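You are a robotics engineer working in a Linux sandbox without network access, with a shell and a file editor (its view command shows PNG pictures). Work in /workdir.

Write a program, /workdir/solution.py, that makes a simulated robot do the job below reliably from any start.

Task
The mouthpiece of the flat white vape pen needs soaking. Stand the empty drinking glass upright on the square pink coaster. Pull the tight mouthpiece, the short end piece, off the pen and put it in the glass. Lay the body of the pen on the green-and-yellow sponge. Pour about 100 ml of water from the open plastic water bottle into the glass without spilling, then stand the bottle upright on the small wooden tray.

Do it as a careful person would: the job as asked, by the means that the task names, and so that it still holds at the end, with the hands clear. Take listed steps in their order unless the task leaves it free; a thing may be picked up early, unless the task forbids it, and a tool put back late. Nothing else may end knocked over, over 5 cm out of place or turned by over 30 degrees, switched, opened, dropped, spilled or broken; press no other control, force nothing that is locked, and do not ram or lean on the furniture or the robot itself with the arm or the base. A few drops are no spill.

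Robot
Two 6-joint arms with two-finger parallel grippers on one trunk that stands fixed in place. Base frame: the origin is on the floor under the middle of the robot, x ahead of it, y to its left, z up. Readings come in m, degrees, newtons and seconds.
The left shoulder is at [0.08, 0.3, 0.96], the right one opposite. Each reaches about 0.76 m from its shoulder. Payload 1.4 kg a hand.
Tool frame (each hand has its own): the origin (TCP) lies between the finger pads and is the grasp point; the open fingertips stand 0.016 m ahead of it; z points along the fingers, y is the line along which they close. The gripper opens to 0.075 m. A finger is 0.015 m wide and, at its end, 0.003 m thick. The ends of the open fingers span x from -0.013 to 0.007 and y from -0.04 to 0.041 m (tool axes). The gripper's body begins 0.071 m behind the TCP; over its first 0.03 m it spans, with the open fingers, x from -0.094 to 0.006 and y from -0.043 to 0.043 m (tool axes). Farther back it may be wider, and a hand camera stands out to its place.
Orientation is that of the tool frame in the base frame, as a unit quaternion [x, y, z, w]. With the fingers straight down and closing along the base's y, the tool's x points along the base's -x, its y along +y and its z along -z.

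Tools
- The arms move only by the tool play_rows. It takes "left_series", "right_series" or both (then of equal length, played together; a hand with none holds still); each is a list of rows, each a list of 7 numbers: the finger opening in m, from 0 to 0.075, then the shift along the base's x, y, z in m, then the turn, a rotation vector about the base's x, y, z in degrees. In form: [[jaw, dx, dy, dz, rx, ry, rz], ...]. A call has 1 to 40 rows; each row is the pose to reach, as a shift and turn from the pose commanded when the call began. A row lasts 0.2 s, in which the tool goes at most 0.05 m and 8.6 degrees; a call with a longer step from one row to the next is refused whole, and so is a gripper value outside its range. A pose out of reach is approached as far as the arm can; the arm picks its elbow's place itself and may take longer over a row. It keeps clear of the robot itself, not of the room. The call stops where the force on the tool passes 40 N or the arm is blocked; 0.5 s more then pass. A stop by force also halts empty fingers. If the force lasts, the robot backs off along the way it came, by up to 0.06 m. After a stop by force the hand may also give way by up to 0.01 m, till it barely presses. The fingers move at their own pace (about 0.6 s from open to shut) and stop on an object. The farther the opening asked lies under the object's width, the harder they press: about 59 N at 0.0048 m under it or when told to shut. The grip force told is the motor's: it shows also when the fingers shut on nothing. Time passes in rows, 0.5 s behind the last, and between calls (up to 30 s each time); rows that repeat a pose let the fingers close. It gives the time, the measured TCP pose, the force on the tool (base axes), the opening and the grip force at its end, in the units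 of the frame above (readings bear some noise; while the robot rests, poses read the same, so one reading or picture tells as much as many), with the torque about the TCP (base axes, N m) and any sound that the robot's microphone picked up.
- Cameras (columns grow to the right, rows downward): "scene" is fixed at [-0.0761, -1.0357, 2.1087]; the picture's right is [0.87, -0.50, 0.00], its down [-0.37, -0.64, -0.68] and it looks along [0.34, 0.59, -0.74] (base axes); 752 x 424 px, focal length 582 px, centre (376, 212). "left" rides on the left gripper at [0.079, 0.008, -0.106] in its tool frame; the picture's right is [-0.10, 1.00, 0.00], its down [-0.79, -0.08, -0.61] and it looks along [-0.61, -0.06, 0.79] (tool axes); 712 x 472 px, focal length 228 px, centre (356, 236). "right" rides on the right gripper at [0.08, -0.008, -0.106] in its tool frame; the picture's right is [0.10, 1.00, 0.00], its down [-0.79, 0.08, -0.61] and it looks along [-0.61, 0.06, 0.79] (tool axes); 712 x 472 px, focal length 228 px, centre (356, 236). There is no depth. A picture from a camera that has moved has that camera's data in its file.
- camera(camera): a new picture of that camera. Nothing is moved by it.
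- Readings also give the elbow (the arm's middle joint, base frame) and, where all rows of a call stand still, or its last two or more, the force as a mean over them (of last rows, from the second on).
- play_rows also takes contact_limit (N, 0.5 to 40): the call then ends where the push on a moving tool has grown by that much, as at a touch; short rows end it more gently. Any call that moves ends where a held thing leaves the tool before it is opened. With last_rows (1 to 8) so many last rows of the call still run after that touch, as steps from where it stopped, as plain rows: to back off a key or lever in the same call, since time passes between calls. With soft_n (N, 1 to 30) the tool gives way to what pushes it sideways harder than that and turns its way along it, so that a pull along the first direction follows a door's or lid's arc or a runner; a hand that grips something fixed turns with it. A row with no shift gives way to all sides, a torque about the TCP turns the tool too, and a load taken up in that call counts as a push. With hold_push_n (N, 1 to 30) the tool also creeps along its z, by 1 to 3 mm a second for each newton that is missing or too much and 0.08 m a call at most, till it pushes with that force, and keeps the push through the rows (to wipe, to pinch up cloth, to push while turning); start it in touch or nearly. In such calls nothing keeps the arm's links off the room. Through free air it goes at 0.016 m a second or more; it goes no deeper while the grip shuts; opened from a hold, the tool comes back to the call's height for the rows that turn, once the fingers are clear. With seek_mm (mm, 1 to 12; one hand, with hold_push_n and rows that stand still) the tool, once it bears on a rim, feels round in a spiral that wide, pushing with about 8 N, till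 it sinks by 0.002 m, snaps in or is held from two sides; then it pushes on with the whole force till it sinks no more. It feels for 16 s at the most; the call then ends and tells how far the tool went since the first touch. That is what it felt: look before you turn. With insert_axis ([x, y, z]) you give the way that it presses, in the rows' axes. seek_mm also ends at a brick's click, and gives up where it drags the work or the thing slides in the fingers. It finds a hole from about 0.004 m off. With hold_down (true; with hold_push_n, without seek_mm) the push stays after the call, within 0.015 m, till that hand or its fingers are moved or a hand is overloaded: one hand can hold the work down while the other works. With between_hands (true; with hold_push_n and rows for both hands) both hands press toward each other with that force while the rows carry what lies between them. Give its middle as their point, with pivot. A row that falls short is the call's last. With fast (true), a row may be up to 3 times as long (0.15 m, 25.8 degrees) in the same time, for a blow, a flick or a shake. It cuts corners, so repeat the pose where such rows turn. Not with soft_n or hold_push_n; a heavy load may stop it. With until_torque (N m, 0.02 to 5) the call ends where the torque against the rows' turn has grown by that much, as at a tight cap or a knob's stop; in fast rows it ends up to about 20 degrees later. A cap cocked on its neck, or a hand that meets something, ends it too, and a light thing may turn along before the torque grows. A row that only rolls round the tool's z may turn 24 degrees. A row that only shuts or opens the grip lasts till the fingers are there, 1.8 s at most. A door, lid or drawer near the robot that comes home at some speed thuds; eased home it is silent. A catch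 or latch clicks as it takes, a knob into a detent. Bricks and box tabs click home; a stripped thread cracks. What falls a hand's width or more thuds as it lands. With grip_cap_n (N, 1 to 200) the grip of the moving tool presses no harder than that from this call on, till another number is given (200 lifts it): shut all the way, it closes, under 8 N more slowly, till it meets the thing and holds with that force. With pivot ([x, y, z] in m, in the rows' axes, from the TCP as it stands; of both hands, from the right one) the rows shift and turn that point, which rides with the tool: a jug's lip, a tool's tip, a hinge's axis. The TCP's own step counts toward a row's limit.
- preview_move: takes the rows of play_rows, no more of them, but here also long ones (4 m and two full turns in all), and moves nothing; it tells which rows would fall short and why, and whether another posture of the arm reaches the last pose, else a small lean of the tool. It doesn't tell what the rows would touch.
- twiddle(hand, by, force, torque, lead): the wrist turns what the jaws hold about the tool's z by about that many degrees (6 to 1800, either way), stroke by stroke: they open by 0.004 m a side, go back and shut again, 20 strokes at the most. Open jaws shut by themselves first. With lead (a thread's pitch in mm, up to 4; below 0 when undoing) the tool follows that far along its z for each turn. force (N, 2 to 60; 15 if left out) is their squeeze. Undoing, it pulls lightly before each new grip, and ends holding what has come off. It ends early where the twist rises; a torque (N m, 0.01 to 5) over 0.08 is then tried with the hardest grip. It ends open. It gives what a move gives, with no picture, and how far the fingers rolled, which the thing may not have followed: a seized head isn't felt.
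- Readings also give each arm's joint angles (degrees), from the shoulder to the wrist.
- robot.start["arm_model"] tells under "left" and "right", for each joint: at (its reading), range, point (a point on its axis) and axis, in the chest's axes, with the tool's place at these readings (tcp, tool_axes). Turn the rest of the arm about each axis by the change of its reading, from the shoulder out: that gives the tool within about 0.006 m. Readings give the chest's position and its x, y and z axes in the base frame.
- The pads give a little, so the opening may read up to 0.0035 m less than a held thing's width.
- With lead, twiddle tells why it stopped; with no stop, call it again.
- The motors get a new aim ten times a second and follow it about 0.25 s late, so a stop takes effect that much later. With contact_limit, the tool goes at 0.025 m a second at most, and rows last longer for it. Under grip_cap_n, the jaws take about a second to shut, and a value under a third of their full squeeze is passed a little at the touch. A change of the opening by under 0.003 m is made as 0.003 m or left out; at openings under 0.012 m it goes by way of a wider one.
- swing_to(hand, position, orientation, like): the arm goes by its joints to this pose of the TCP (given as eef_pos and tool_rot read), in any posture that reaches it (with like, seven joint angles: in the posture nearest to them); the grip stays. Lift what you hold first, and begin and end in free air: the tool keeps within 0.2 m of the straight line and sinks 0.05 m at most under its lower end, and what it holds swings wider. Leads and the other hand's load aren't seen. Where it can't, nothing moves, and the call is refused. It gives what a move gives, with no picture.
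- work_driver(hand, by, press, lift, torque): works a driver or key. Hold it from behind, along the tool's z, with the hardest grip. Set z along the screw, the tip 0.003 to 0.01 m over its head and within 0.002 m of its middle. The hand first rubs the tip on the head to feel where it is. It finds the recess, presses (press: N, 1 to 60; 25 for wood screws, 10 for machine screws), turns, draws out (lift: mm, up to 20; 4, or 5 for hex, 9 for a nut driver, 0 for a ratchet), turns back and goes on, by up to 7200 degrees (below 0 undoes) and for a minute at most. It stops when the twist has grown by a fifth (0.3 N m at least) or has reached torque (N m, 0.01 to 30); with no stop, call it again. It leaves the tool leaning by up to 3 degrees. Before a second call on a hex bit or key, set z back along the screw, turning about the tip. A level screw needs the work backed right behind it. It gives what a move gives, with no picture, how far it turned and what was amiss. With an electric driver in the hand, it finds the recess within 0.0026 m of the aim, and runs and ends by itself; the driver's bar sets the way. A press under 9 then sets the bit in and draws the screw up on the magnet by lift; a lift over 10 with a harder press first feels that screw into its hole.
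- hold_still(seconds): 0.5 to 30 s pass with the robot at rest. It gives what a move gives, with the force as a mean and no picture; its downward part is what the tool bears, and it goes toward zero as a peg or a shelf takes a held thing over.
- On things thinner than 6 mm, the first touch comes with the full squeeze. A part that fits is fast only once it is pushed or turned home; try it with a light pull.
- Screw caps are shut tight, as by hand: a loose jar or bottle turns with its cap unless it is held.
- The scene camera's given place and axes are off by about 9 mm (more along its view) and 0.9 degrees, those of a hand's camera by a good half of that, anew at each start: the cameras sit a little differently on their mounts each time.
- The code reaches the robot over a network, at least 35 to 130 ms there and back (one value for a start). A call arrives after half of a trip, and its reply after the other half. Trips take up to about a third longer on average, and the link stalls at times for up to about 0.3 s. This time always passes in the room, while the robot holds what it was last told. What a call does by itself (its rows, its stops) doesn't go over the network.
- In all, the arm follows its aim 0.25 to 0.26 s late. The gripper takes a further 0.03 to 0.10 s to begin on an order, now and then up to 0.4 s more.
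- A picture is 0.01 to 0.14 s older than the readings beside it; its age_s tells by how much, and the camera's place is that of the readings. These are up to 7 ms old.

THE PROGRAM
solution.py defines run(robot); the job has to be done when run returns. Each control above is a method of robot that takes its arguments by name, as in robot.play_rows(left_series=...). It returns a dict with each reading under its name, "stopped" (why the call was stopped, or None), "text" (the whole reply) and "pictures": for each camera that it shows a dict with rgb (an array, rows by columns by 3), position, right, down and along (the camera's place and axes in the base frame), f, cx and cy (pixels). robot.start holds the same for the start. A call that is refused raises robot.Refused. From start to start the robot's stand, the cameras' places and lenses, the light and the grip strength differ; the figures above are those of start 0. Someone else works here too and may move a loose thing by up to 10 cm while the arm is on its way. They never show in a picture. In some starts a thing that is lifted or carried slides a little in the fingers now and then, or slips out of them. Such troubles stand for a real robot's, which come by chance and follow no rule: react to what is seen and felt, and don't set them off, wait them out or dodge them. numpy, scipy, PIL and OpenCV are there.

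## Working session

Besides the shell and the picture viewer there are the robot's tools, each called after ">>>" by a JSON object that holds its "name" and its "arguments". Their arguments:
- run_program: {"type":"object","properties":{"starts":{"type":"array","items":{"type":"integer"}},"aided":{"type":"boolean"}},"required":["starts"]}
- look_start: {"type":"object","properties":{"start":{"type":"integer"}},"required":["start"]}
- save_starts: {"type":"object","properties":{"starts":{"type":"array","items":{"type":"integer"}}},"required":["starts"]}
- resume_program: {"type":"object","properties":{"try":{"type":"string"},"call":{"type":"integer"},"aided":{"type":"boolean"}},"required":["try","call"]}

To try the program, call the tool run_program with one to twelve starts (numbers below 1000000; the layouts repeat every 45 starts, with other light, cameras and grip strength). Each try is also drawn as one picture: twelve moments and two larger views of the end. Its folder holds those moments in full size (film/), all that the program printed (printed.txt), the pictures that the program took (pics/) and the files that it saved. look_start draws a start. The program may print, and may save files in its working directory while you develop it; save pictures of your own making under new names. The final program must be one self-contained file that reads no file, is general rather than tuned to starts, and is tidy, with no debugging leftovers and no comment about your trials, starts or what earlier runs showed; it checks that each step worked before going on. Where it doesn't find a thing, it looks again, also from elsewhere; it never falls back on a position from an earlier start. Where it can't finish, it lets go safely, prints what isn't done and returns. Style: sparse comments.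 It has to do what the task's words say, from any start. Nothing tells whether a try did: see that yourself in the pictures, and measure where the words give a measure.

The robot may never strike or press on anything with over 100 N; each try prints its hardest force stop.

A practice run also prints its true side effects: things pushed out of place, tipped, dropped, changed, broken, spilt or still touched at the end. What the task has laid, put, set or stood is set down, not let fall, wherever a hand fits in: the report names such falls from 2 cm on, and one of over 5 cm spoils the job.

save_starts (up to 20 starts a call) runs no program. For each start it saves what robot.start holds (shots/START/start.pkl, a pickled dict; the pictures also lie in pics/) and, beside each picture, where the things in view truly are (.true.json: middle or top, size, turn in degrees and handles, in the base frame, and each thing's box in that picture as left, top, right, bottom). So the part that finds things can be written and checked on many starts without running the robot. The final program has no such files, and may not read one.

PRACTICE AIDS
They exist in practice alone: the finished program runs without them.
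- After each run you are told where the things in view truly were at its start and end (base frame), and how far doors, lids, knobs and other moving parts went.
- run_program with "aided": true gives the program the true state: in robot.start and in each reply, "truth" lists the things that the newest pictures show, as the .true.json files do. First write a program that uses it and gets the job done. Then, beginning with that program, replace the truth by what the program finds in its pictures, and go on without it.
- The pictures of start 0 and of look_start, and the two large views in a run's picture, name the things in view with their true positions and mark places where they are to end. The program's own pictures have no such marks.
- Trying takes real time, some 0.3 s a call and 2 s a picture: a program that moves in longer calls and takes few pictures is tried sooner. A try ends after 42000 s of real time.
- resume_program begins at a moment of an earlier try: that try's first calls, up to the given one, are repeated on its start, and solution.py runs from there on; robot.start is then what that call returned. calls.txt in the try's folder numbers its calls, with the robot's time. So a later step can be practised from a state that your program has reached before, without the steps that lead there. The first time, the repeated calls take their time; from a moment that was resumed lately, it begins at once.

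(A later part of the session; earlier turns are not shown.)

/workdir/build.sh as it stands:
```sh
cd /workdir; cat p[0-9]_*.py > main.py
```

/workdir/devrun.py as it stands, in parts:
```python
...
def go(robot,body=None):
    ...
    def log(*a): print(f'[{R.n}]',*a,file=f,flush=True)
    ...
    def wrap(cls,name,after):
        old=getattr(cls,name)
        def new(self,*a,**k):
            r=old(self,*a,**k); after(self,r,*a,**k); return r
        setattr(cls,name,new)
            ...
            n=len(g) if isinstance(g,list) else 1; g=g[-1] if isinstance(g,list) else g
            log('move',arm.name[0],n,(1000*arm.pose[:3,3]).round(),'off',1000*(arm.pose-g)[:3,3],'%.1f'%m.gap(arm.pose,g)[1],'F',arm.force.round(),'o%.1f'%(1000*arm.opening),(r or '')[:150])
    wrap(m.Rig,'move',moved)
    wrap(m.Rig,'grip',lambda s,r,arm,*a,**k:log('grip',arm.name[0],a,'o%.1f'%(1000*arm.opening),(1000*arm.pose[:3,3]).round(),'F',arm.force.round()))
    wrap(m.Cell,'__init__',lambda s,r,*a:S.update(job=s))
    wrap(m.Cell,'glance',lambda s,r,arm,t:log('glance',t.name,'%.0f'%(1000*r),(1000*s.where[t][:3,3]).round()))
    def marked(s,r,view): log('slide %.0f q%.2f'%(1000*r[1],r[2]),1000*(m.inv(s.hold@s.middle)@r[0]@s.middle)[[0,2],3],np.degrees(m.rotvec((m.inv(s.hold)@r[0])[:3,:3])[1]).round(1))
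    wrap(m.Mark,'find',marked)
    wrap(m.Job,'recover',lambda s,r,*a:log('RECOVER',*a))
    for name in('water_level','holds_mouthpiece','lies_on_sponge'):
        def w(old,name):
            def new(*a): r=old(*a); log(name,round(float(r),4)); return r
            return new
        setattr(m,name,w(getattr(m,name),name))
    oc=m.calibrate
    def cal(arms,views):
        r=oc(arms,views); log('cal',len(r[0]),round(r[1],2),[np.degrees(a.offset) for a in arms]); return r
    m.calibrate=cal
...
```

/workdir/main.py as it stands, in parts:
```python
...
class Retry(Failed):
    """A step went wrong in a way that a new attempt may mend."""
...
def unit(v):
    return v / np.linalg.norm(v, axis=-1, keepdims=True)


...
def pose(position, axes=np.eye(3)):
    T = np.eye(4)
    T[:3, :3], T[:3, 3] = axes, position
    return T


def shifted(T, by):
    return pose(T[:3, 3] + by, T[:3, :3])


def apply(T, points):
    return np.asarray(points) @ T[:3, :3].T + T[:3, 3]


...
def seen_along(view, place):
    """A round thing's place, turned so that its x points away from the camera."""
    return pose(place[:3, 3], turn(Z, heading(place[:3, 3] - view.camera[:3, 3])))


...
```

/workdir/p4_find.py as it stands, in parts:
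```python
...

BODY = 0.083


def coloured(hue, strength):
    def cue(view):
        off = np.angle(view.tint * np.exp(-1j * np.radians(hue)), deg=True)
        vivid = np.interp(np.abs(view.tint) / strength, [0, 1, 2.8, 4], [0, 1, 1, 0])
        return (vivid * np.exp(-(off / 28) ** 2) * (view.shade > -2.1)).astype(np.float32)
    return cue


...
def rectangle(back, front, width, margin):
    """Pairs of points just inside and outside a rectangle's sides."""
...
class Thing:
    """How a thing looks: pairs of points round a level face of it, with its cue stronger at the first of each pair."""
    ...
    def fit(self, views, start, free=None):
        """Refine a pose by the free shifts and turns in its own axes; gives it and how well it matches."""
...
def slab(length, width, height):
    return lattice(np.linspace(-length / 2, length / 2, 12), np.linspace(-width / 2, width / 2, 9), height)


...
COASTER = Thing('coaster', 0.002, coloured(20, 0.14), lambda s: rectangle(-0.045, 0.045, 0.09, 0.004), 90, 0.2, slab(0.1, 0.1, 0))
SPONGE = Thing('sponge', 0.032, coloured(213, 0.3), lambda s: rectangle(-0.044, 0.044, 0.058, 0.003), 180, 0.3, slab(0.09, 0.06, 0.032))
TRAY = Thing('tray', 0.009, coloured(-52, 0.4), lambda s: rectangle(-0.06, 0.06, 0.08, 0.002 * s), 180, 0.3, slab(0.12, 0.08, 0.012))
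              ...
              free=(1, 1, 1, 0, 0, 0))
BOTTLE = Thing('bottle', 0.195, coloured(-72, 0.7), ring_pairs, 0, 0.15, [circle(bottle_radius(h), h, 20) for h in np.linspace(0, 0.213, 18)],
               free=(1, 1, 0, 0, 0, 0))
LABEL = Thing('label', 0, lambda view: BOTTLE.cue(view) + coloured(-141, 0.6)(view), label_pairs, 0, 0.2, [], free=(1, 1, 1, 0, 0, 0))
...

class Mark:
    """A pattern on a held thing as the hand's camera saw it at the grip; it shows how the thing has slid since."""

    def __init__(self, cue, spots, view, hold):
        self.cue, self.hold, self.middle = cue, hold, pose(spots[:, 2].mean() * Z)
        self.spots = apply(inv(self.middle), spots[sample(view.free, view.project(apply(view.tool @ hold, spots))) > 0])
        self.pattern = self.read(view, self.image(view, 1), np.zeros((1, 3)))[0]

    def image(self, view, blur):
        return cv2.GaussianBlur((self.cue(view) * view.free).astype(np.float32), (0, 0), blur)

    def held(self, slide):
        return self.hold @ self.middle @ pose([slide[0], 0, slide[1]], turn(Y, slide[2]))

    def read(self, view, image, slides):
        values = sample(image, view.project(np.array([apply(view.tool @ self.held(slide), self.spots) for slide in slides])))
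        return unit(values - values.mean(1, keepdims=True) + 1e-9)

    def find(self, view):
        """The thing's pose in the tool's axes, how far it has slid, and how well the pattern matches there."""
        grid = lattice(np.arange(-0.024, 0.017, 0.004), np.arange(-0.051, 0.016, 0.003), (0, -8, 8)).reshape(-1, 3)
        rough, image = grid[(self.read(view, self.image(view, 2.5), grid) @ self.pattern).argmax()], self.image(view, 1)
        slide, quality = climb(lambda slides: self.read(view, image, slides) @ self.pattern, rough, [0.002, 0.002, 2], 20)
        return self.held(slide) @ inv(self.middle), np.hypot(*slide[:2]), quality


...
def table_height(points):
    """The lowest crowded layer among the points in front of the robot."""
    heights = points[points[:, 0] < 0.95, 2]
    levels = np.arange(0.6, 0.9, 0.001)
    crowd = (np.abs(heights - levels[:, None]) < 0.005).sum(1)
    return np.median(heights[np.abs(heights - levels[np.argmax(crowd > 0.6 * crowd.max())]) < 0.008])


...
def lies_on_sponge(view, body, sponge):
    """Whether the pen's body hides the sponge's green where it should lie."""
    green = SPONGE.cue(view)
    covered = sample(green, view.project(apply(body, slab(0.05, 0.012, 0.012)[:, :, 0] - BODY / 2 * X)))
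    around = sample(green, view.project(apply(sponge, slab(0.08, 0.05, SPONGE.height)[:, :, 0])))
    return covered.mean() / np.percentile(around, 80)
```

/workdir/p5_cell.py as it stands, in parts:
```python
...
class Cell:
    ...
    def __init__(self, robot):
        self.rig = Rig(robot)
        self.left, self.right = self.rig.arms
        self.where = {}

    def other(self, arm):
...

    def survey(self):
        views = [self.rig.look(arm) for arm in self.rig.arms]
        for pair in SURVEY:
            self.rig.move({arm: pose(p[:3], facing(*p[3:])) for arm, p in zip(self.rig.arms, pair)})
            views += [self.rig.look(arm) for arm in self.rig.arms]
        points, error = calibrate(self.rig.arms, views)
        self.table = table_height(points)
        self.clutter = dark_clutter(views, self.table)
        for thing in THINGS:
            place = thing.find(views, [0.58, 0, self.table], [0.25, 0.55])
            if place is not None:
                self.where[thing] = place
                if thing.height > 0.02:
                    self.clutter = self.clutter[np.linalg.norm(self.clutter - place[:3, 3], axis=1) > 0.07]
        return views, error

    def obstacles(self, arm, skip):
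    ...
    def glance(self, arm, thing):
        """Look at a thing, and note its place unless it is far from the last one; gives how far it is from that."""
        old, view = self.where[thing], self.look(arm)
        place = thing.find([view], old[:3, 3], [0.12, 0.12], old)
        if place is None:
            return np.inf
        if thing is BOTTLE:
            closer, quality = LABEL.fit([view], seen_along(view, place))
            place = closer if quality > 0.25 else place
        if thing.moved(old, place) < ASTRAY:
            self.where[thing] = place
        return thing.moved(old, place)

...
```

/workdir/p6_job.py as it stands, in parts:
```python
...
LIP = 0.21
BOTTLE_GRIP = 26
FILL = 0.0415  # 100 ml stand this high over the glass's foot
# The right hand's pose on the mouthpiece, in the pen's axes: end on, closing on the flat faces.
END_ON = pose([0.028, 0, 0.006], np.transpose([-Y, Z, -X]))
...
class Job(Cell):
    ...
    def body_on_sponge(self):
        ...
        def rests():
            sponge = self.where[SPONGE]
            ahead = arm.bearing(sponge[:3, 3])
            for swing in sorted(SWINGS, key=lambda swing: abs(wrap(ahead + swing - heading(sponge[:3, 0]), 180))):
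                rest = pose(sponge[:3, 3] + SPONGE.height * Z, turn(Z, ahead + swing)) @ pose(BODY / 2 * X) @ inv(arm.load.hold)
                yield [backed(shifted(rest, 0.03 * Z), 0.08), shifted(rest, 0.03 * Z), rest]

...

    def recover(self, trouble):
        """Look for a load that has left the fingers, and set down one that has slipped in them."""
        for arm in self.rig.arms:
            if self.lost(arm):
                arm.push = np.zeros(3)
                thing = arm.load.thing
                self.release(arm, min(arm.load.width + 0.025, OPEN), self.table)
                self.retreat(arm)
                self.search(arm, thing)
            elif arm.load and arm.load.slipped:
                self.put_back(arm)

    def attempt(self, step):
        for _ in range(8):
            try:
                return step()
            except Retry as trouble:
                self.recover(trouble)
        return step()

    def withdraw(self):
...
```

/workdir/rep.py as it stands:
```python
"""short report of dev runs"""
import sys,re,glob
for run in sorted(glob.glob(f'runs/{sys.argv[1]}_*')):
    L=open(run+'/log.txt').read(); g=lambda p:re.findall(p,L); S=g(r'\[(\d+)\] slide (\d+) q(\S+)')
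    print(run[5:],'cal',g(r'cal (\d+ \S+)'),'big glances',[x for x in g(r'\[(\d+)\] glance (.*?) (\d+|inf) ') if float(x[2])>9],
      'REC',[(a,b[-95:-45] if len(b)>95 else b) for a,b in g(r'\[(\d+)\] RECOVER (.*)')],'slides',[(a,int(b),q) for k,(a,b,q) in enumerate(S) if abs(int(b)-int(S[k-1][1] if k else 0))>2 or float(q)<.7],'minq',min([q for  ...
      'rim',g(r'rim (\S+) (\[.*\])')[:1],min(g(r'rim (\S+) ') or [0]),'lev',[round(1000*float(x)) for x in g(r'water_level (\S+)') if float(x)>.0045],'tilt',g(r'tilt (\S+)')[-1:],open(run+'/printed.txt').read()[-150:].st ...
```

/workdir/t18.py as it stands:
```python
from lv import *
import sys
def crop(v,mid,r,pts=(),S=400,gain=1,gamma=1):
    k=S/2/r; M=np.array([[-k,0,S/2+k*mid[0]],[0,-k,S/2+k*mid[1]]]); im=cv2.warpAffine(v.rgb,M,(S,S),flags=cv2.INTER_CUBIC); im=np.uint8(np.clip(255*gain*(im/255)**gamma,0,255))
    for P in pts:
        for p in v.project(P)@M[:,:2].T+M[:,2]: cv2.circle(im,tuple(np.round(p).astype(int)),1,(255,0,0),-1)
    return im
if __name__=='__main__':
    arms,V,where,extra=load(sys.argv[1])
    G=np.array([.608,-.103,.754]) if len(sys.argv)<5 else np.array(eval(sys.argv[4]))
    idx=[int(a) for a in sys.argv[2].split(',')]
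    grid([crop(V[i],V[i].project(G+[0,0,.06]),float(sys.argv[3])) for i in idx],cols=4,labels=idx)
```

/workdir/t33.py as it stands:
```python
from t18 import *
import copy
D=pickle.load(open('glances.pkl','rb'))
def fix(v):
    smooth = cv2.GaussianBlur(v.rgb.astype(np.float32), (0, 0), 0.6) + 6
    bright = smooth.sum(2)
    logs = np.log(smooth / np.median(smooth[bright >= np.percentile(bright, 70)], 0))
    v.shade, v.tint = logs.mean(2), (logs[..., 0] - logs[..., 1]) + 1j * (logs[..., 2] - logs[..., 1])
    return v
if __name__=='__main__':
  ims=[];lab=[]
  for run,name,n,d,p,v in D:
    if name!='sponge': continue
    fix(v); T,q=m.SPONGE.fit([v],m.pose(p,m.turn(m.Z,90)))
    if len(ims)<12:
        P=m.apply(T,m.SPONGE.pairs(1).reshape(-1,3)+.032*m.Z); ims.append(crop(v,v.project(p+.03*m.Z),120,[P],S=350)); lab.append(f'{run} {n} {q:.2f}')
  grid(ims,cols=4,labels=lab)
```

```bash
cd /workdir && cat > t35.py <<'E'
from t33 import *
for run,name,n,d,p,v in D:
    if name!='bottle': continue
    fix(v); P=m.pose(np.r_[p[:2],.75])
    T,q=m.BOTTLE.fit([v],P); ray=m.unit(T[:3,3]+.195*m.Z-v.camera[:3,3]); s='r%.2f'%q
    for k in(-.02,-.01,0,.01,.02):
        L,ql=m.LABEL.fit([v],m.shifted(m.seen_along(v,T),k*ray)); s+=' | l%.2f %3.0f %3.0f %3.0f'%(ql,*(1000*(L-P)[:3,3]))
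    print(run[:11].ljust(11),'%3d'%n,(1000*p[:2]).round(),s)
E
python t35.py
```

```text
016_start11 107 [ 566. -312.] r0.36 | l0.31  -7   1  -1 | l0.45   0   0   1 | l0.45  -0   0   1 | l0.44   8   0   5 | l0.44   8   0   5
016_start11 109 [ 569. -311.] r0.48 | l0.27 -14  -0  -6 | l0.54   0   0   2 | l0.54   0   0   2 | l0.49   8   0   7 | l0.49   8   1   7
016_start13 103 [ 669. -263.] r0.36 | l0.26 -11  -0  -4 | l0.43  -0   0  -1 | l0.44   0  -0  -1 | l0.43   9   1   3 | l0.43   9   1   3
016_start13 105 [ 669. -263.] r0.47 | l0.53  -0   0  -2 | l0.53   0   0  -2 | l0.53   0  -0  -2 | l0.49   8   1   3 | l0.49   8   1   3
016_start2  151 [ 610. -213.] r0.17 | l0.13   0   3  -1 | l0.13   1  -1  -3 | l0.32  19   4   5 | l0.32  19   5   5 | l0.32  19   4   5
016_start2  153 [ 610. -213.] r0.14 | l0.09 -12   4  -5 | l0.21   8   6   4 | l0.30  17   7   6 | l0.31  18   8   6 | l0.31  18   8   6
016_start2  161 [ 623. -208.] r0.16 | l0.14 -12  -1  -1 | l0.24  -3  -2   2 | l0.32   6   0   5 | l0.32   6   0   5 | l0.32   5   0   5
016_start2  163 [ 627. -209.] r0.26 | l0.24  -9  -1  -1 | l0.34  -4  -1   1 | l0.39  -0  -0   4 | l0.39   0  -0   4 | l0.38   0   0   4
016_start5  106 [ 670. -261.] r0.32 | l0.25 -11  -1  -4 | l0.41  -1  -0  -0 | l0.41  -0  -0  -1 | l0.42   8   0   3 | l0.42   8   0   3
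016_start5  108 [ 669. -262.] r0.44 | l0.49  -0   1  -3 | l0.50   0   1  -2 | l0.50   0   1  -2 | l0.47   8   2   2 | l0.47   7   2   2
018_start5  111 [ 671. -262.] r0.31 | l0.40  -1   0  -2 | l0.40  -0   0  -2 | l0.40   9   1   2 | l0.41   9   1   2 | l0.40  10   1   2
018_start5  113 [ 671. -262.] r0.46 | l0.38  -4   0  -7 | l0.52   0   0  -4 | l0.52   0   0  -4 | l0.48   7   2   1 | l0.47   9   2   1
018_start5  212 [ 524. -348.] r0.36 | l0.17 -21   3  -8 | l0.45  -1  -0   4 | l0.46  -0  -0   4 | l0.46  -0  -0   4 | l0.46   8  -1   8
019_start14 119 [ 609. -214.] r0.26 | l0.16  -5  -1  -4 | l0.20   3   0  -1 | l0.37  19   4   6 | l0.37  20   4   6 | l0.37  19   4   6
019_start14 121 [ 620. -211.] r0.23 | l0.12 -24  -5  -6 | l0.21  -5  -3   2 | l0.34   6   1   6 | l0.35   8   2   7 | l0.36   9   2   7
019_start14 123 [ 622. -209.] r0.38 | l0.16 -22  -3 -10 | l0.27  -7  -2  -1 | l0.40   1   0   3 | l0.43   6   1   7 | l0.43   5   1   6
019_start14 236 [ 484. -300.] r0.22 | l0.17 -24  -0  -4 | l0.21 -15   0   0 | l0.38  -0   1   8 | l0.39   3   1   9 | l0.39   0   0   8
019_start2  146 [ 626. -214.] r0.16 | l0.14 -13   1  -2 | l0.28  -3   5   3 | l0.31   1   6   4 | l0.31   1   6   4 | l0.31   1   6   4
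019_start2  154 [ 625. -209.] r0.15 | l0.14 -12   2  -1 | l0.28  -2   2   3 | l0.31   3   3   4 | l0.31   3   3   4 | l0.31   2   3   4
019_start2  162 [ 626. -210.] r0.17 | l0.17 -10  -3  -1 | l0.19  -9  -3  -0 | l0.32   2   0   4 | l0.32   2   0   4 | l0.32   2   0   4
019_start2  164 [ 627. -209.] r0.28 | l0.25  -8  -2  -2 | l0.36  -3  -1   1 | l0.36  -3  -1   1 | l0.40   0  -1   3 | l0.40   0  -0   3
019_start2  278 [ 462. -300.] r0.25 | l0.10 -23   3 -10 | l0.16  -4   1  -1 | l0.17  -1   1   0 | l0.31  13   1   8 | l0.33  17   1   8
019_start6  165 [ 620. -210.] r0.30 | l0.20 -16  -4  -4 | l0.24  -9  -3  -1 | l0.36   0   0   3 | l0.39   8   1   6 | l0.39   8   1   6
019_start6  167 [ 619. -209.] r0.46 | l0.27 -12  -3  -7 | l0.34  -4  -1  -1 | l0.47   1   0   2 | l0.48   7   2   6 | l0.48   7   2   6
019_start6  282 [ 483. -299.] r0.35 | l0.21 -20  -2  -2 | l0.22 -19  -2  -1 | l0.30  -6  -2   6 | l0.44   0   0   8 | l0.44   0  -0   8
```

```bash
cd /workdir && python - <<'E'
def sub(f,a,b):
    s=open(f).read(); assert s.count(a)==1,(f,a,s.count(a)); open(f,'w').write(s.replace(a,b))
sub('p4_find.py',"""SPONGE = Thing('sponge', 0.032, coloured(213, 0.3), lambda s: rectangle(-0.044, 0.044, 0.058, 0.003), 180, 0.3, slab(0.09, 0.06, 0.032))""",
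"""SPONGE = Thing('sponge', 0.029, coloured(213, 0.3), lambda s: rectangle(-0.045, 0.045, 0.06, 0.006), 180, 0.3, slab(0.09, 0.06, PAD))""")
sub('p4_find.py',"BODY = 0.083\n","BODY = 0.083  # length of the pen's body\nPAD = 0.032  # height of the sponge\n")
sub('p4_find.py',"ring_pairs, 0, 0.15,","ring_pairs, 0, 0.1,")
sub('p4_find.py',"slab(0.08, 0.05, SPONGE.height)","slab(0.08, 0.05, PAD)")
sub('p4_find.py','''class Mark:''','''def by_label(view, place):
    """The bottle's place with its distance settled by the label, which the thin neck ring leaves open."""
    ray = unit(apply(place, BOTTLE.height * Z) - view.camera[:3, 3])
    fits = [(*LABEL.fit([view], shifted(seen_along(view, place), step * ray)), step) for step in (0, 0.012, -0.012)]
    closer, quality, _ = max(fits, key=lambda fit: fit[1] - 4 * abs(fit[2]))
    return closer if quality > 0.25 else place


class Mark:''')
sub('p5_cell.py',"""            closer, quality = LABEL.fit([view], seen_along(view, place))
            place = closer if quality > 0.25 else place
""","""            place = by_label(view, place)
""")
s=open('p6_job.py').read().replace('SPONGE.height','PAD'); open('p6_job.py','w').write(s)
sub('p5_cell.py',"""        self.where = {}
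""","""        self.where, self.table, self.clutter = {}, None, None
""")
sub('p5_cell.py',"""        self.table = table_height(points)
""","""        if len(points) < 60 or error > 0.6:
            raise Retry('the pictures do not agree with each other')
        self.table = table_height(points)
""")
sub('p5_cell.py',"""        return views, error
""","")
sub('p5_cell.py',"""    def survey(self):
""",'''    def survey(self):
        """Calibrate the arms on pictures from many sides, and find the things in them."""
''')
sub('p6_job.py','''    def recover(self, trouble):''','''    def recover(self):''')
sub('p6_job.py','''        for _ in range(8):
            try:
                return step()
            except Retry as trouble:
                self.recover(trouble)
        return step()
''','''        for left in reversed(range(ATTEMPTS)):
            try:
                self.recover()
                return step()
            except Retry as trouble:
                log('RECOVER', trouble)
                if not left:
                    raise
''')
sub('p6_job.py',"BOTTLE_GRIP = 26\n","BOTTLE_GRIP = 26\nATTEMPTS = 9\n")
sub('devrun.py',"""    wrap(m.Job,'recover',lambda s,r,*a:log('RECOVER',*a))
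""","")
E
sh build.sh; python -c "import main"; grep -h " cal " runs/*/log.txt | awk '{print $3,$4}' | sort -n | sed -n '1,4p;$p'
```

```text
206 0.27
222 0.26
225 0.28
234 0.27
419 0.28
```

>>> {"name": "run_program", "arguments": {"starts": [8,9,10,15,16,17,18,19], "aided": true}}

```text
start 8: the program ran to its end; ended at 259 s after 243 calls; force stops 0; side effects: none; picture: runs/020_start8/film.png
truly, at the start (base frame, m): drinking glass middle [0.53, -0.27, 0.796], turned -90.0 degrees; coaster middle [0.66, -0.15, 0.752], turned -90.0 degrees; vape pen middle [0.509, 0.232, 0.756], turned 68.0 degrees; vape mouthpiece middle [0.559, 0.212, 0.756], turned 68.0 degrees; sponge middle [0.5, -0.14, 0.766]; water bottle middle [0.67, -0.31, 0.856], turned -90.0 degrees; wooden tray middle [0.53, -0.4, 0.756], turned 0.0 degrees; end of the coiled cable middle [0.446, 0.318, 0.756], turned -79.0 degrees; headphone cable middle [0.443, 0.25, 0.655]; studio headphones middle [0.532, 0.045, 0.792], turned -66.0 degrees; computer mouse middle [0.554, 0.513, 0.763], turned -89.0 degrees; chequered mouse pad middle [0.584, 0.472, 0.751], turned -91.0 degrees; A5 piano key middle [0.706, 0.281, 0.792], turned to -0.0 degrees (shut 0.0, open 3.0); G5 piano key middle [0.707, 0.307, 0.792], turned to -0.0 degrees (shut 0.0, open 3.0); B5 piano key middle [0.705, 0.256, 0.792], turned to -0.0 degrees (shut 0.0, open 3.0); F5 piano key middle [0.707, 0.332, 0.792], turned to -0.0 degrees (shut 0.0, open 3.0)
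truly, at the end (base frame, m): drinking glass middle [0.66, -0.148, 0.8], turned -84.0 degrees; coaster middle [0.66, -0.15, 0.752], turned -90.0 degrees; vape pen middle [0.499, -0.141, 0.788], turned 31.0 degrees; sponge middle [0.5, -0.14, 0.766]; water bottle middle [0.528, -0.401, 0.86], turned -102.0 degrees; wooden tray middle [0.53, -0.4, 0.756], turned 0.0 degrees; end of the coiled cable middle [0.446, 0.318, 0.756], turned -79.0 degrees; studio headphones middle [0.532, 0.045, 0.792], turned -66.0 degrees; headphone cable middle [0.443, 0.25, 0.655]; computer mouse middle [0.554, 0.513, 0.763], turned -89.0 degrees; chequered mouse pad middle [0.584, 0.472, 0.751], turned -91.0 degrees; menu mouse button middle [0.587, 0.5, 0.764], slid to -0.0 (shut 0.0, open 0.001); B5 piano key middle [0.705, 0.256, 0.792], turned to -0.0 degrees (shut 0.0, open 3.0); A5 piano key middle [0.706, 0.281, 0.792], turned to -0.0 degrees (shut 0.0, open 3.0); G5 piano key middle [0.707, 0.307, 0.792], turned to -0.0 degrees (shut 0.0, open 3.0); F5 piano key middle [0.707, 0.332, 0.792], turned to -0.0 degrees (shut 0.0, open 3.0)
truly, parts that move: A5 piano key turns from 0 (shut) to 3 (open) degrees: -0 at the start, -0 to -0 on the way, -0 at the end; G5 piano key turns from 0 (shut) to 3 (open) degrees: -0 at the start, -0 to -0 on the way, -0 at the end; B5 piano key turns from 0 (shut) to 3 (open) degrees: -0 at the start, -0 to -0 on the way, -0 at the end; F5 piano key turns from 0 (shut) to 3 (open) degrees: -0 at the start, -0 to -0 on the way, -0 at the end; menu mouse button slides from 0 (shut) to 1 (open) mm: -0 at the start, -0 to -0 on the way, -0 at the end; main mouse button slides from 0 (shut) to 1 (open) mm: -0 at the start, -0 to -0 on the way, -0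 at the end; B4 piano key turns from 0 (shut) to 3 (open) degrees: -0 at the start, -0 to -0 on the way, -0 at the end; C5 piano key turns from 0 (shut) to 3 (open) degrees: -0 at the start, -0 to -0 on the way, -0 at the end

start 9: the program ran to its end; ended at 268 s after 240 calls; force stops 0; side effects: none; picture: runs/020_start9/film.png
truly, at the start (base frame, m): drinking glass middle [0.53, -0.22, 0.796], turned -90.0 degrees; coaster middle [0.66, -0.1, 0.752], turned -90.0 degrees; vape pen middle [0.509, 0.282, 0.756], turned 68.0 degrees; vape mouthpiece middle [0.559, 0.262, 0.756], turned 68.0 degrees; sponge middle [0.5, -0.09, 0.766]; water bottle middle [0.67, -0.26, 0.856], turned -90.0 degrees; wooden tray middle [0.53, -0.35, 0.756], turned 0.0 degrees; end of the coiled cable middle [0.446, 0.368, 0.756], turned -79.0 degrees; studio headphones middle [0.532, 0.095, 0.792], turned -66.0 degrees; headphone cable middle [0.443, 0.3, 0.655]; chequered mouse pad middle [0.584, 0.522, 0.751], turned -91.0 degrees; B5 piano key middle [0.705, 0.306, 0.792], turned to -0.0 degrees (shut 0.0, open 3.0); A5 piano key middle [0.706, 0.331, 0.792], turned to -0.0 degrees (shut 0.0, open 3.0); computer mouse middle [0.554, 0.563, 0.763], turned -89.0 degrees; G5 piano key middle [0.707, 0.357, 0.792], turned to -0.0 degrees (shut 0.0, open 3.0); C6 piano key middle [0.714, 0.285, 0.792], turned to -0.0 degrees (shut 0.0, open 3.0)
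truly, at the end (base frame, m): drinking glass middle [0.661, -0.101, 0.8], turned -71.0 degrees; coaster middle [0.66, -0.1, 0.752], turned -90.0 degrees; vape pen middle [0.497, -0.091, 0.788], turned 34.0 degrees; sponge middle [0.501, -0.091, 0.766]; water bottle middle [0.523, -0.35, 0.86], turned -100.0 degrees; wooden tray middle [0.53, -0.35, 0.756], turned 0.0 degrees; end of the coiled cable middle [0.446, 0.368, 0.756], turned -79.0 degrees; studio headphones middle [0.532, 0.095, 0.792], turned -66.0 degrees; headphone cable middle [0.443, 0.3, 0.655]; B5 piano key middle [0.705, 0.306, 0.792], turned to -0.0 degrees (shut 0.0, open 3.0); A5 piano key middle [0.706, 0.331, 0.792], turned to -0.0 degrees (shut 0.0, open 3.0); C6 piano key middle [0.714, 0.285, 0.792], turned to -0.0 degrees (shut 0.0, open 3.0)
truly, parts that move: B5 piano key turns from 0 (shut) to 3 (open) degrees: -0 at the start, -0 to -0 on the way, -0 at the end; A5 piano key turns from 0 (shut) to 3 (open) degrees: -0 at the start, -0 to -0 on the way, -0 at the end; G5 piano key turns from 0 (shut) to 3 (open) degrees: -0 at the start, -0 to -0 on the way, -0 at the end; C6 piano key turns from 0 (shut) to 3 (open) degrees: -0 at the start, -0 to -0 on the way, -0 at the end; menu mouse button slides from 0 (shut) to 1 (open) mm: -0 at the start, -0 to -0 on the way, -0 at the end; main mouse button slides from 0 (shut) to 1 (open) mm: -0 at the start, -0 to -0 on the way, -0 at the end; E5 piano key turns from 0 (shut) to 3 (open) degrees: -0 at the start, -0 to -0 on the way, -0 at the end; F5 piano key turns from 0 (shut) to 3 (open) degrees: -0 at the start, -0 to -0 on the way, -0 at the end

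start 10: the program did not end by itself; ended at 286 s after 255 calls; force stops 0; side effects: bottle tipped; bottle is still touched; picture: runs/020_start10/film.png
truly, at the start (base frame, m): drinking glass middle [0.48, -0.17, 0.796], turned -90.0 degrees; coaster middle [0.61, -0.05, 0.752], turned -90.0 degrees; vape pen middle [0.459, 0.332, 0.756], turned 68.0 degrees; vape mouthpiece middle [0.509, 0.312, 0.756], turned 68.0 degrees; sponge middle [0.45, -0.04, 0.766]; water bottle middle [0.62, -0.21, 0.856], turned -90.0 degrees; wooden tray middle [0.48, -0.3, 0.756], turned 0.0 degrees; end of the coiled cable middle [0.396, 0.418, 0.756], turned -79.0 degrees; studio headphones middle [0.482, 0.145, 0.792], turned -66.0 degrees; headphone cable middle [0.393, 0.35, 0.655]; B5 piano key middle [0.655, 0.356, 0.792], turned to -0.0 degrees (shut 0.0, open 3.0); C6 piano key middle [0.664, 0.335, 0.792], turned to -0.0 degrees (shut 0.0, open 3.0); A5 piano key middle [0.656, 0.381, 0.792], turned to -0.0 degrees (shut 0.0, open 3.0); G5 piano key middle [0.657, 0.407, 0.792], turned to -0.0 degrees (shut 0.0, open 3.0); F5 piano key middle [0.657, 0.432, 0.792], turned to -0.0 degrees (shut 0.0, open 3.0); A sharp 5 piano key middle [0.692, 0.366, 0.798], turned to -0.0 degrees (shut 0.0, open 3.0)
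truly, at the end (base frame, m): drinking glass middle [0.616, -0.05, 0.8], turned -84.0 degrees; coaster middle [0.61, -0.05, 0.752], turned -90.0 degrees; vape pen middle [0.453, -0.042, 0.788], turned -10.0 degrees; sponge middle [0.45, -0.041, 0.766]; water bottle middle [0.619, -0.176, 0.864], turned -28.0 degrees; wooden tray middle [0.48, -0.3, 0.756], turned 0.0 degrees; usb stick middle [0.721, -0.217, 0.754], turned -70.0 degrees; patch lead plug middle [0.697, -0.302, 0.755], turned -171.0 degrees; studio headphones middle [0.482, 0.145, 0.792], turned -66.0 degrees; patch lead plug middle [0.822, -0.198, 0.755], turned -81.0 degrees; music sheet middle [0.83, -0.065, 0.75], its own corners [[0.744, 0.031, 0.75], [0.711, -0.113, 0.75], [0.916, -0.161, 0.751], [0.949, -0.017, 0.751]], 100% lying open; cassette middle [0.84, -0.305, 0.756], turned -82.0 degrees; patch lead middle [0.693, -0.421, 0.753]; wireless headset middle [0.707, 0.204, 0.79], turned -66.0 degrees; patch lead middle [0.934, -0.191, 0.753]; recorder forward key middle [0.755, -0.497, 0.806], slid to -0.0 (shut 0.0, open 0.003)
truly, parts that move: B5 piano key turns from 0 (shut) to 3 (open) degrees: -0 at the start, -0 to -0 on the way, -0 at the end; C6 piano key turns from 0 (shut) to 3 (open) degrees: -0 at the start, -0 to -0 on the way, -0 at the end; A5 piano key turns from 0 (shut) to 3 (open) degrees: -0 at the start, -0 to -0 on the way, -0 at the end; G5 piano key turns from 0 (shut) to 3 (open) degrees: -0 at the start, -0 to -0 on the way, -0 at the end; F5 piano key turns from 0 (shut) to 3 (open) degrees: -0 at the start, -0 to -0 on the way, -0 at the end; A sharp 5 piano key turns from 0 (shut) to 3 (open) degrees: -0 at the start, -0 to -0 on the way, -0 at the end; E5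 piano key turns from 0 (shut) to 3 (open) degrees: -0 at the start, -0 to -0 on the way, -0 at the end; D5 piano key turns from 0 (shut) to 3 (open) degrees: -0 at the start, -0 to -0 on the way, -0 at the end

start 15: the program ran to its end; ended at 264 s after 242 calls; force stops 0; side effects: none; picture: runs/020_start15/film.png
truly, at the start (base frame, m): drinking glass middle [0.48, -0.22, 0.796], turned -90.0 degrees; coaster middle [0.61, -0.1, 0.752], turned -90.0 degrees; vape pen middle [0.459, 0.282, 0.756], turned 68.0 degrees; vape mouthpiece middle [0.509, 0.262, 0.756], turned 68.0 degrees; sponge middle [0.45, -0.09, 0.766]; water bottle middle [0.62, -0.26, 0.856], turned -90.0 degrees; wooden tray middle [0.48, -0.35, 0.756], turned 0.0 degrees; end of the coiled cable middle [0.396, 0.368, 0.756], turned -79.0 degrees; studio headphones middle [0.482, 0.095, 0.792], turned -66.0 degrees; headphone cable middle [0.393, 0.3, 0.655]; B5 piano key middle [0.655, 0.306, 0.792], turned to -0.0 degrees (shut 0.0, open 3.0); A5 piano key middle [0.656, 0.331, 0.792], turned to -0.0 degrees (shut 0.0, open 3.0); G5 piano key middle [0.657, 0.357, 0.792], turned to -0.0 degrees (shut 0.0, open 3.0); C6 piano key middle [0.664, 0.285, 0.792], turned to -0.0 degrees (shut 0.0, open 3.0); F5 piano key middle [0.657, 0.382, 0.792], turned to -0.0 degrees (shut 0.0, open 3.0); chequered mouse pad middle [0.534, 0.522, 0.751], turned -91.0 degrees
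truly, at the end (base frame, m): drinking glass middle [0.608, -0.101, 0.8], turned -85.0 degrees; coaster middle [0.61, -0.1, 0.752], turned -90.0 degrees; vape pen middle [0.447, -0.088, 0.788], turned -15.0 degrees; sponge middle [0.45, -0.09, 0.766]; water bottle middle [0.476, -0.349, 0.86], turned -102.0 degrees; wooden tray middle [0.48, -0.35, 0.756], turned 0.0 degrees; studio headphones middle [0.482, 0.095, 0.792], turned -66.0 degrees; headphone cable middle [0.393, 0.3, 0.655]; B5 piano key middle [0.655, 0.306, 0.792], turned to -0.0 degrees (shut 0.0, open 3.0); A5 piano key middle [0.656, 0.331, 0.792], turned to -0.0 degrees (shut 0.0, open 3.0); C6 piano key middle [0.664, 0.285, 0.792], turned to -0.0 degrees (shut 0.0, open 3.0); G5 piano key middle [0.657, 0.357, 0.792], turned to -0.0 degrees (shut 0.0, open 3.0); F5 piano key middle [0.657, 0.382, 0.792], turned to -0.0 degrees (shut 0.0, open 3.0); E5 piano key middle [0.659, 0.401, 0.792], turned to -0.0 degrees (shut 0.0, open 3.0); chequered mouse pad middle [0.534, 0.522, 0.751], turned -91.0 degrees; A sharp 5 piano key middle [0.692, 0.316, 0.798], turned to -0.0 degrees (shut 0.0, open 3.0)
truly, parts that move: B5 piano key turns from 0 (shut) to 3 (open) degrees: -0 at the start, -0 to -0 on the way, -0 at the end; A5 piano key turns from 0 (shut) to 3 (open) degrees: -0 at the start, -0 to -0 on the way, -0 at the end; G5 piano key turns from 0 (shut) to 3 (open) degrees: -0 at the start, -0 to -0 on the way, -0 at the end; C6 piano key turns from 0 (shut) to 3 (open) degrees: -0 at the start, -0 to -0 on the way, -0 at the end; F5 piano key turns from 0 (shut) to 3 (open) degrees: -0 at the start, -0 to -0 on the way, -0 at the end; E5 piano key turns from 0 (shut) to 3 (open) degrees: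 -0 at the start, -0 to -0 on the way, -0 at the end; D5 piano key turns from 0 (shut) to 3 (open) degrees: -0 at the start, -0 to -0 on the way, -0 at the end; C5 piano key turns from 0 (shut) to 3 (open) degrees: -0 at the start, -0 to -0 on the way, -0 at the end

start 16: the program ran to its end; ended at 279 s after 237 calls; force stops 0; side effects: none; picture: runs/020_start16/film.png
truly, at the start (base frame, m): drinking glass middle [0.53, -0.27, 0.796], turned -90.0 degrees; coaster middle [0.66, -0.15, 0.752], turned -90.0 degrees; vape pen middle [0.509, 0.232, 0.756], turned 68.0 degrees; vape mouthpiece middle [0.559, 0.212, 0.756], turned 68.0 degrees; sponge middle [0.5, -0.14, 0.766]; water bottle middle [0.67, -0.31, 0.856], turned -90.0 degrees; wooden tray middle [0.53, -0.4, 0.756], turned 0.0 degrees; end of the coiled cable middle [0.446, 0.318, 0.756], turned -79.0 degrees; headphone cable middle [0.443, 0.25, 0.655]; studio headphones middle [0.532, 0.045, 0.792], turned -66.0 degrees; computer mouse middle [0.554, 0.513, 0.763], turned -89.0 degrees; chequered mouse pad middle [0.584, 0.472, 0.751], turned -91.0 degrees; menu mouse button middle [0.587, 0.5, 0.764], slid to -0.0 (shut 0.0, open 0.001); main mouse button middle [0.587, 0.527, 0.763], slid to -0.0 (shut 0.0, open 0.001); A5 piano key middle [0.706, 0.281, 0.792], turned to -0.0 degrees (shut 0.0, open 3.0); G5 piano key middle [0.707, 0.307, 0.792], turned to -0.0 degrees (shut 0.0, open 3.0)
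truly, at the end (base frame, m): drinking glass middle [0.659, -0.148, 0.8], turned -64.0 degrees; coaster middle [0.66, -0.15, 0.752], turned -90.0 degrees; vape pen middle [0.498, -0.138, 0.788], turned 45.0 degrees; sponge middle [0.5, -0.141, 0.766]; water bottle middle [0.522, -0.398, 0.86], turned -99.0 degrees; wooden tray middle [0.53, -0.4, 0.756], turned 0.0 degrees; end of the coiled cable middle [0.446, 0.318, 0.756], turned -79.0 degrees; studio headphones middle [0.532, 0.045, 0.792], turned -66.0 degrees; headphone cable middle [0.443, 0.25, 0.655]; computer mouse middle [0.554, 0.513, 0.763], turned -89.0 degrees; chequered mouse pad middle [0.584, 0.472, 0.751], turned -91.0 degrees; menu mouse button middle [0.587, 0.5, 0.764], slid to -0.0 (shut 0.0, open 0.001); B5 piano key middle [0.705, 0.256, 0.792], turned to -0.0 degrees (shut 0.0, open 3.0); A5 piano key middle [0.706, 0.281, 0.792], turned to -0.0 degrees (shut 0.0, open 3.0); G5 piano key middle [0.707, 0.307, 0.792], turned to -0.0 degrees (shut 0.0, open 3.0); F5 piano key middle [0.707, 0.332, 0.792], turned to -0.0 degrees (shut 0.0, open 3.0)
truly, parts that move: menu mouse button slides from 0 (shut) to 1 (open) mm: -0 at the start, -0 to -0 on the way, -0 at the end; main mouse button slides from 0 (shut) to 1 (open) mm: -0 at the start, -0 to -0 on the way, -0 at the end; A5 piano key turns from 0 (shut) to 3 (open) degrees: -0 at the start, -0 to -0 on the way, -0 at the end; G5 piano key turns from 0 (shut) to 3 (open) degrees: -0 at the start, -0 to -0 on the way, -0 at the end; B4 piano key turns from 0 (shut) to 3 (open) degrees: -0 at the start, -0 to -0 on the way, -0 at the end; C5 piano key turns from 0 (shut) to 3 (open) degrees: -0 at the start, -0 to -0 on the way, -0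 at the end; A4 piano key turns from 0 (shut) to 3 (open) degrees: -0 at the start, -0 to -0 on the way, -0 at the end; right arrow key slides from 0 (shut) to 1 (open) mm: -0 at the start, -0 to -0 on the way, -0 at the end

start 17: the program ran to its end; ended at 278 s after 251 calls; force stops 0; side effects: none; picture: runs/020_start17/film.png
truly, at the start (base frame, m): drinking glass middle [0.53, -0.22, 0.796], turned -90.0 degrees; coaster middle [0.66, -0.1, 0.752], turned -90.0 degrees; vape pen middle [0.509, 0.282, 0.756], turned 68.0 degrees; vape mouthpiece middle [0.559, 0.262, 0.756], turned 68.0 degrees; sponge middle [0.5, -0.09, 0.766]; water bottle middle [0.67, -0.26, 0.856], turned -90.0 degrees; wooden tray middle [0.53, -0.35, 0.756], turned 0.0 degrees; end of the coiled cable middle [0.446, 0.368, 0.756], turned -79.0 degrees; headphone cable middle [0.443, 0.3, 0.655]; studio headphones middle [0.532, 0.095, 0.792], turned -66.0 degrees; chequered mouse pad middle [0.584, 0.522, 0.751], turned -91.0 degrees; computer mouse middle [0.554, 0.563, 0.763], turned -89.0 degrees; B5 piano key middle [0.705, 0.306, 0.792], turned to -0.0 degrees (shut 0.0, open 3.0); A5 piano key middle [0.706, 0.331, 0.792], turned to -0.0 degrees (shut 0.0, open 3.0); G5 piano key middle [0.707, 0.357, 0.792], turned to -0.0 degrees (shut 0.0, open 3.0); C6 piano key middle [0.714, 0.285, 0.792], turned to -0.0 degrees (shut 0.0, open 3.0)
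truly, at the end (base frame, m): drinking glass middle [0.663, -0.1, 0.8], turned -88.0 degrees; coaster middle [0.66, -0.1, 0.752], turned -90.0 degrees; vape pen middle [0.499, -0.089, 0.788], turned 33.0 degrees; sponge middle [0.5, -0.09, 0.766]; water bottle middle [0.528, -0.349, 0.86], turned -100.0 degrees; wooden tray middle [0.53, -0.35, 0.756], turned 0.0 degrees; end of the coiled cable middle [0.446, 0.368, 0.756], turned -79.0 degrees; studio headphones middle [0.532, 0.095, 0.792], turned -66.0 degrees; headphone cable middle [0.443, 0.3, 0.655]; B5 piano key middle [0.705, 0.306, 0.792], turned to -0.0 degrees (shut 0.0, open 3.0); A5 piano key middle [0.706, 0.331, 0.792], turned to -0.0 degrees (shut 0.0, open 3.0); C6 piano key middle [0.714, 0.285, 0.792], turned to -0.0 degrees (shut 0.0, open 3.0)
truly, parts that move: B5 piano key turns from 0 (shut) to 3 (open) degrees: -0 at the start, -0 to -0 on the way, -0 at the end; A5 piano key turns from 0 (shut) to 3 (open) degrees: -0 at the start, -0 to -0 on the way, -0 at the end; G5 piano key turns from 0 (shut) to 3 (open) degrees: -0 at the start, -0 to -0 on the way, -0 at the end; C6 piano key turns from 0 (shut) to 3 (open) degrees: -0 at the start, -0 to -0 on the way, -0 at the end; menu mouse button slides from 0 (shut) to 1 (open) mm: -0 at the start, -0 to -0 on the way, -0 at the end; main mouse button slides from 0 (shut) to 1 (open) mm: -0 at the start, -0 to -0 on the way, -0 at the end; D5 piano key turns from 0 (shut) to 3 (open) degrees: -0 at the start, -0 to -0 on the way, -0 at the end; E5 piano key turns from 0 (shut) to 3 (open) degrees: -0 at the start, -0 to -0 on the way, -0 at the end

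start 18: the program ran to its end; ended at 286 s after 251 calls; force stops 0; side effects: none; picture: runs/020_start18/film.png
truly, at the start (base frame, m): drinking glass middle [0.48, -0.17, 0.796], turned -90.0 degrees; coaster middle [0.61, -0.05, 0.752], turned -90.0 degrees; vape pen middle [0.459, 0.332, 0.756], turned 68.0 degrees; vape mouthpiece middle [0.509, 0.312, 0.756], turned 68.0 degrees; sponge middle [0.45, -0.04, 0.766]; water bottle middle [0.62, -0.21, 0.856], turned -90.0 degrees; wooden tray middle [0.48, -0.3, 0.756], turned 0.0 degrees; studio headphones middle [0.482, 0.145, 0.792], turned -66.0 degrees; end of the coiled cable middle [0.396, 0.418, 0.756], turned -79.0 degrees; headphone cable middle [0.393, 0.35, 0.655]; B5 piano key middle [0.655, 0.356, 0.792], turned to -0.0 degrees (shut 0.0, open 3.0); C6 piano key middle [0.664, 0.335, 0.792], turned to -0.0 degrees (shut 0.0, open 3.0); A5 piano key middle [0.656, 0.381, 0.792], turned to -0.0 degrees (shut 0.0, open 3.0); G5 piano key middle [0.657, 0.407, 0.792], turned to -0.0 degrees (shut 0.0, open 3.0); coiled headphone cable middle [0.684, 0.325, 0.758]; A sharp 5 piano key middle [0.692, 0.366, 0.798], turned to -0.0 degrees (shut 0.0, open 3.0)
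truly, at the end (base frame, m): drinking glass middle [0.61, -0.051, 0.8], turned -84.0 degrees; coaster middle [0.61, -0.05, 0.752], turned -90.0 degrees; vape pen middle [0.446, -0.036, 0.788], turned -11.0 degrees; sponge middle [0.45, -0.04, 0.766]; water bottle middle [0.474, -0.3, 0.86], turned -99.0 degrees; wooden tray middle [0.48, -0.3, 0.756], turned 0.0 degrees; studio headphones middle [0.482, 0.145, 0.792], turned -66.0 degrees; headphone cable middle [0.393, 0.35, 0.655]; B5 piano key middle [0.655, 0.356, 0.792], turned to -0.0 degrees (shut 0.0, open 3.0); C6 piano key middle [0.664, 0.335, 0.792], turned to -0.0 degrees (shut 0.0, open 3.0); A5 piano key middle [0.656, 0.381, 0.792], turned to -0.0 degrees (shut 0.0, open 3.0); G5 piano key middle [0.657, 0.407, 0.792], turned to -0.0 degrees (shut 0.0, open 3.0); F5 piano key middle [0.657, 0.432, 0.792], turned to -0.0 degrees (shut 0.0, open 3.0); A sharp 5 piano key middle [0.692, 0.366, 0.798], turned to -0.0 degrees (shut 0.0, open 3.0); E5 piano key middle [0.659, 0.451, 0.792], turned to -0.0 degrees (shut 0.0, open 3.0); coiled headphone cable middle [0.684, 0.325, 0.758]
truly, parts that move: B5 piano key turns from 0 (shut) to 3 (open) degrees: -0 at the start, -0 to -0 on the way, -0 at the end; C6 piano key turns from 0 (shut) to 3 (open) degrees: -0 at the start, -0 to -0 on the way, -0 at the end; A5 piano key turns from 0 (shut) to 3 (open) degrees: -0 at the start, -0 to -0 on the way, -0 at the end; G5 piano key turns from 0 (shut) to 3 (open) degrees: -0 at the start, -0 to -0 on the way, -0 at the end; A sharp 5 piano key turns from 0 (shut) to 3 (open) degrees: -0 at the start, -0 to -0 on the way, -0 at the end; G sharp 5 piano key turns from 0 (shut) to 3 (open) degrees: -0 at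 the start, -0 to -0 on the way, -0 at the end; F5 piano key turns from 0 (shut) to 3 (open) degrees: -0 at the start, -0 to -0 on the way, -0 at the end; E5 piano key turns from 0 (shut) to 3 (open) degrees: -0 at the start, -0 to -0 on the way, -0 at the end

start 19: the program ran to its end; ended at 108 s after 83 calls; force stops 0; side effects: none; picture: runs/020_start19/film.png
truly, at the start (base frame, m): drinking glass middle [0.48, -0.22, 0.796], turned -90.0 degrees; coaster middle [0.61, -0.1, 0.752], turned -90.0 degrees; vape pen middle [0.459, 0.282, 0.756], turned 68.0 degrees; vape mouthpiece middle [0.509, 0.262, 0.756], turned 68.0 degrees; sponge middle [0.45, -0.09, 0.766]; water bottle middle [0.62, -0.26, 0.856], turned -90.0 degrees; wooden tray middle [0.48, -0.35, 0.756], turned 0.0 degrees; end of the coiled cable middle [0.396, 0.368, 0.756], turned -79.0 degrees; studio headphones middle [0.482, 0.095, 0.792], turned -66.0 degrees; headphone cable middle [0.393, 0.3, 0.655]; B5 piano key middle [0.655, 0.306, 0.792], turned to -0.0 degrees (shut 0.0, open 3.0); A5 piano key middle [0.656, 0.331, 0.792], turned to -0.0 degrees (shut 0.0, open 3.0); G5 piano key middle [0.657, 0.357, 0.792], turned to -0.0 degrees (shut 0.0, open 3.0); C6 piano key middle [0.664, 0.285, 0.792], turned to -0.0 degrees (shut 0.0, open 3.0); F5 piano key middle [0.657, 0.382, 0.792], turned to -0.0 degrees (shut 0.0, open 3.0); chequered mouse pad middle [0.534, 0.522, 0.751], turned -91.0 degrees
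truly, at the end (base frame, m): drinking glass middle [0.606, -0.097, 0.8], turned -83.0 degrees; coaster middle [0.61, -0.1, 0.752], turned -90.0 degrees; vape pen middle [0.459, 0.282, 0.756], turned 68.0 degrees; vape mouthpiece middle [0.509, 0.262, 0.756], turned 68.0 degrees; sponge middle [0.45, -0.09, 0.766]; water bottle middle [0.62, -0.26, 0.856], turned -90.0 degrees; wooden tray middle [0.48, -0.35, 0.756], turned 0.0 degrees; end of the coiled cable middle [0.396, 0.368, 0.756], turned -79.0 degrees; studio headphones middle [0.482, 0.095, 0.792], turned -66.0 degrees; headphone cable middle [0.393, 0.3, 0.655]; B5 piano key middle [0.655, 0.306, 0.792], turned to -0.0 degrees (shut 0.0, open 3.0); A5 piano key middle [0.656, 0.331, 0.792], turned to -0.0 degrees (shut 0.0, open 3.0); C6 piano key middle [0.664, 0.285, 0.792], turned to -0.0 degrees (shut 0.0, open 3.0); G5 piano key middle [0.657, 0.357, 0.792], turned to -0.0 degrees (shut 0.0, open 3.0); F5 piano key middle [0.657, 0.382, 0.792], turned to -0.0 degrees (shut 0.0, open 3.0); E5 piano key middle [0.659, 0.401, 0.792], turned to -0.0 degrees (shut 0.0, open 3.0)
truly, parts that move: B5 piano key turns from 0 (shut) to 3 (open) degrees: -0 at the start, -0 to -0 on the way, -0 at the end; A5 piano key turns from 0 (shut) to 3 (open) degrees: -0 at the start, -0 to -0 on the way, -0 at the end; G5 piano key turns from 0 (shut) to 3 (open) degrees: -0 at the start, -0 to -0 on the way, -0 at the end; C6 piano key turns from 0 (shut) to 3 (open) degrees: -0 at the start, -0 to -0 on the way, -0 at the end; F5 piano key turns from 0 (shut) to 3 (open) degrees: -0 at the start, -0 to -0 on the way, -0 at the end; E5 piano key turns from 0 (shut) to 3 (open) degrees: -0 at the start, -0 to -0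 on the way, -0 at the end; D5 piano key turns from 0 (shut) to 3 (open) degrees: -0 at the start, -0 to -0 on the way, -0 at the end; C5 piano key turns from 0 (shut) to 3 (open) degrees: -0 at the start, -0 to -0 on the way, -0 at the end
Not done: putting the mouthpiece in the glass, laying the pen's body on the sponge, pouring the water, standing the bottle on the tray (the left hand has no room or reach)
```

```bash
cd /workdir; python rep.py 020 | cut -c1-520; ls -la runs/020_start10 | head -20; cat runs/020_start10/printed.txt; tail -5 runs/020_start10/log.txt; tail -3 runs/020_start10/calls.txt | cut -c1-300; free -m; df -h /workdir | tail -1
```

```text
020_start10 cal ['301 0.29'] big glances [] REC [('129', 'the bottle has slipped in the fingers'), ('176', 'the glass is not under the bottle'), ('196', 'the glass is not under the bottle'), ('216', 'the glass is not under the bottle')] slides [('39', 3, '0.89'), ('129', 30, '0.90'), ('148', 0, '0.99'), ('172', 9, '0.81'), ('174', 1, '0.92')] minq 0.80 pull ['21'] white ['0.1512'] sponge ['0.0001'] rim [('0.38', '[-0.8 -1.1 -2.2]')] 0.04 lev [] tilt ['71.1'] 
020_start15 cal ['338 0.29'] big glances [] REC [] slides [] minq 0.87 pull ['15'] white ['0.3148'] sponge ['0.0001'] rim [('0.33', '[-1.  -1.2  0.5]')] 0.31 lev [16, 20, 24, 28, 30, 30, 30, 34, 36, 38, 40, 41, 42] tilt ['83.6'] 
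020_start16 cal ['318 0.27'] big glances [('119', 'bottle', '11'), ('226', 'tray', '11')] REC [] slides [] minq 0.84 pull ['12'] white ['0.2253'] sponge ['0.0004'] rim [('0.36', '[-0.5 -0.7  1.7]')] 0.34 lev [20, 24, 27, 28, 32, 36, 39, 38, 40, 44, 48] tilt ['86.6'] 
020_start17 cal ['511 0.29'] big glances [] REC [] slides [('144', 8, '0.82'), ('154', 0, '0.86'), ('221', 6, '0.81'), ('223', 1, '0.93')] minq 0.81 pull ['12'] white ['0.3549'] sponge ['0.0'] rim [('0.27', '[ 1.9  2.6 -0.6]')] 0.26 lev [10, 23, 26, 27, 32, 32, 34, 36, 39, 38, 43, 44] tilt ['88.6'] 
020_start18 cal ['360 0.28'] big glances [('249', 'bottle', '11')] REC [] slides [] minq 0.90 pull ['15'] white ['0.1698'] sponge ['0.0'] rim [('0.24', '[-1.2 -1.8 -0.9]')] 0.24 lev [13, 16, 18, 22, 22, 25, 28, 32, 31, 36, 34, 40, 41] tilt ['88.6'] 
020_start19 cal ['341 0.28'] big glances [] REC [] slides [] minq 0.87 pull [] white [] sponge [] rim [] 0 lev [] tilt [] mouthpiece in the glass, laying the pen's body on the sponge, pouring the water, standing the bottle on the tray (the left hand has no room or reach)
020_start8 cal ['222 0.28'] big glances [] REC [] slides [] minq 0.86 pull ['15'] white ['0.1883'] sponge ['0.0006'] rim [('0.44', '[0.7 0.9 0.4]')] 0.36 lev [12, 21, 22, 24, 26, 26, 28, 32, 33, 35, 40, 44] tilt ['86.6'] 
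020_start9 cal ['331 0.28'] big glances [] REC [] slides [] minq 0.86 pull ['12'] white ['0.3531'] sponge ['0.0002'] rim [('0.38', '[-0.2 -0.3 -0.8]')] 0.37 lev [20, 26, 28, 31, 32, 33, 36, 34, 40, 41] tilt ['83.6'] 
total 2568
drwxr-xr-x  4 agent agent    4096 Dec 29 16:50 .
drwxr-xr-x 53 agent agent    4096 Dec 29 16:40 ..
-rw-r--r--  1 agent agent 1063977 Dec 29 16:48 calls.pkl
-rw-r--r--  1 agent agent    5085 Jan  1  1970 calls.txt
drwxr-xr-x  2 agent agent    4096 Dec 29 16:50 film
-rw-r--r--  1 agent agent 1497492 Jan  1  1970 film.png
-rw-r--r--  1 agent agent   17929 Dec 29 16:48 log.txt
drwxr-xr-x  2 agent agent   12288 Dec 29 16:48 pics
-rw-r--r--  1 agent agent       0 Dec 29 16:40 printed.txt
-rw-r--r--  1 agent agent      89 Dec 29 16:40 solution.py
[252] move r 1 [ 628. -179.  850.] off [-1.4  0.7 -2.5] 0.6 F [-3. -1. -3.] o54.4 
[253] rim 0.33 [ 0.3  0.5 -1.7]
[253] water_level 0.004
[253] tilt 71.1
[254] slide 1 q0.94 [-0.1  0.5] -6.6
253 284.3 s camera
254 284.4 s camera
255 285.7 s play_rows
               total        used        free      shared  buff/cache   available
Mem:            3984         361        3595          13         251        3622
Swap:              0           0           0
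/dev/vda        252G  4.7G   77G   6% /
```

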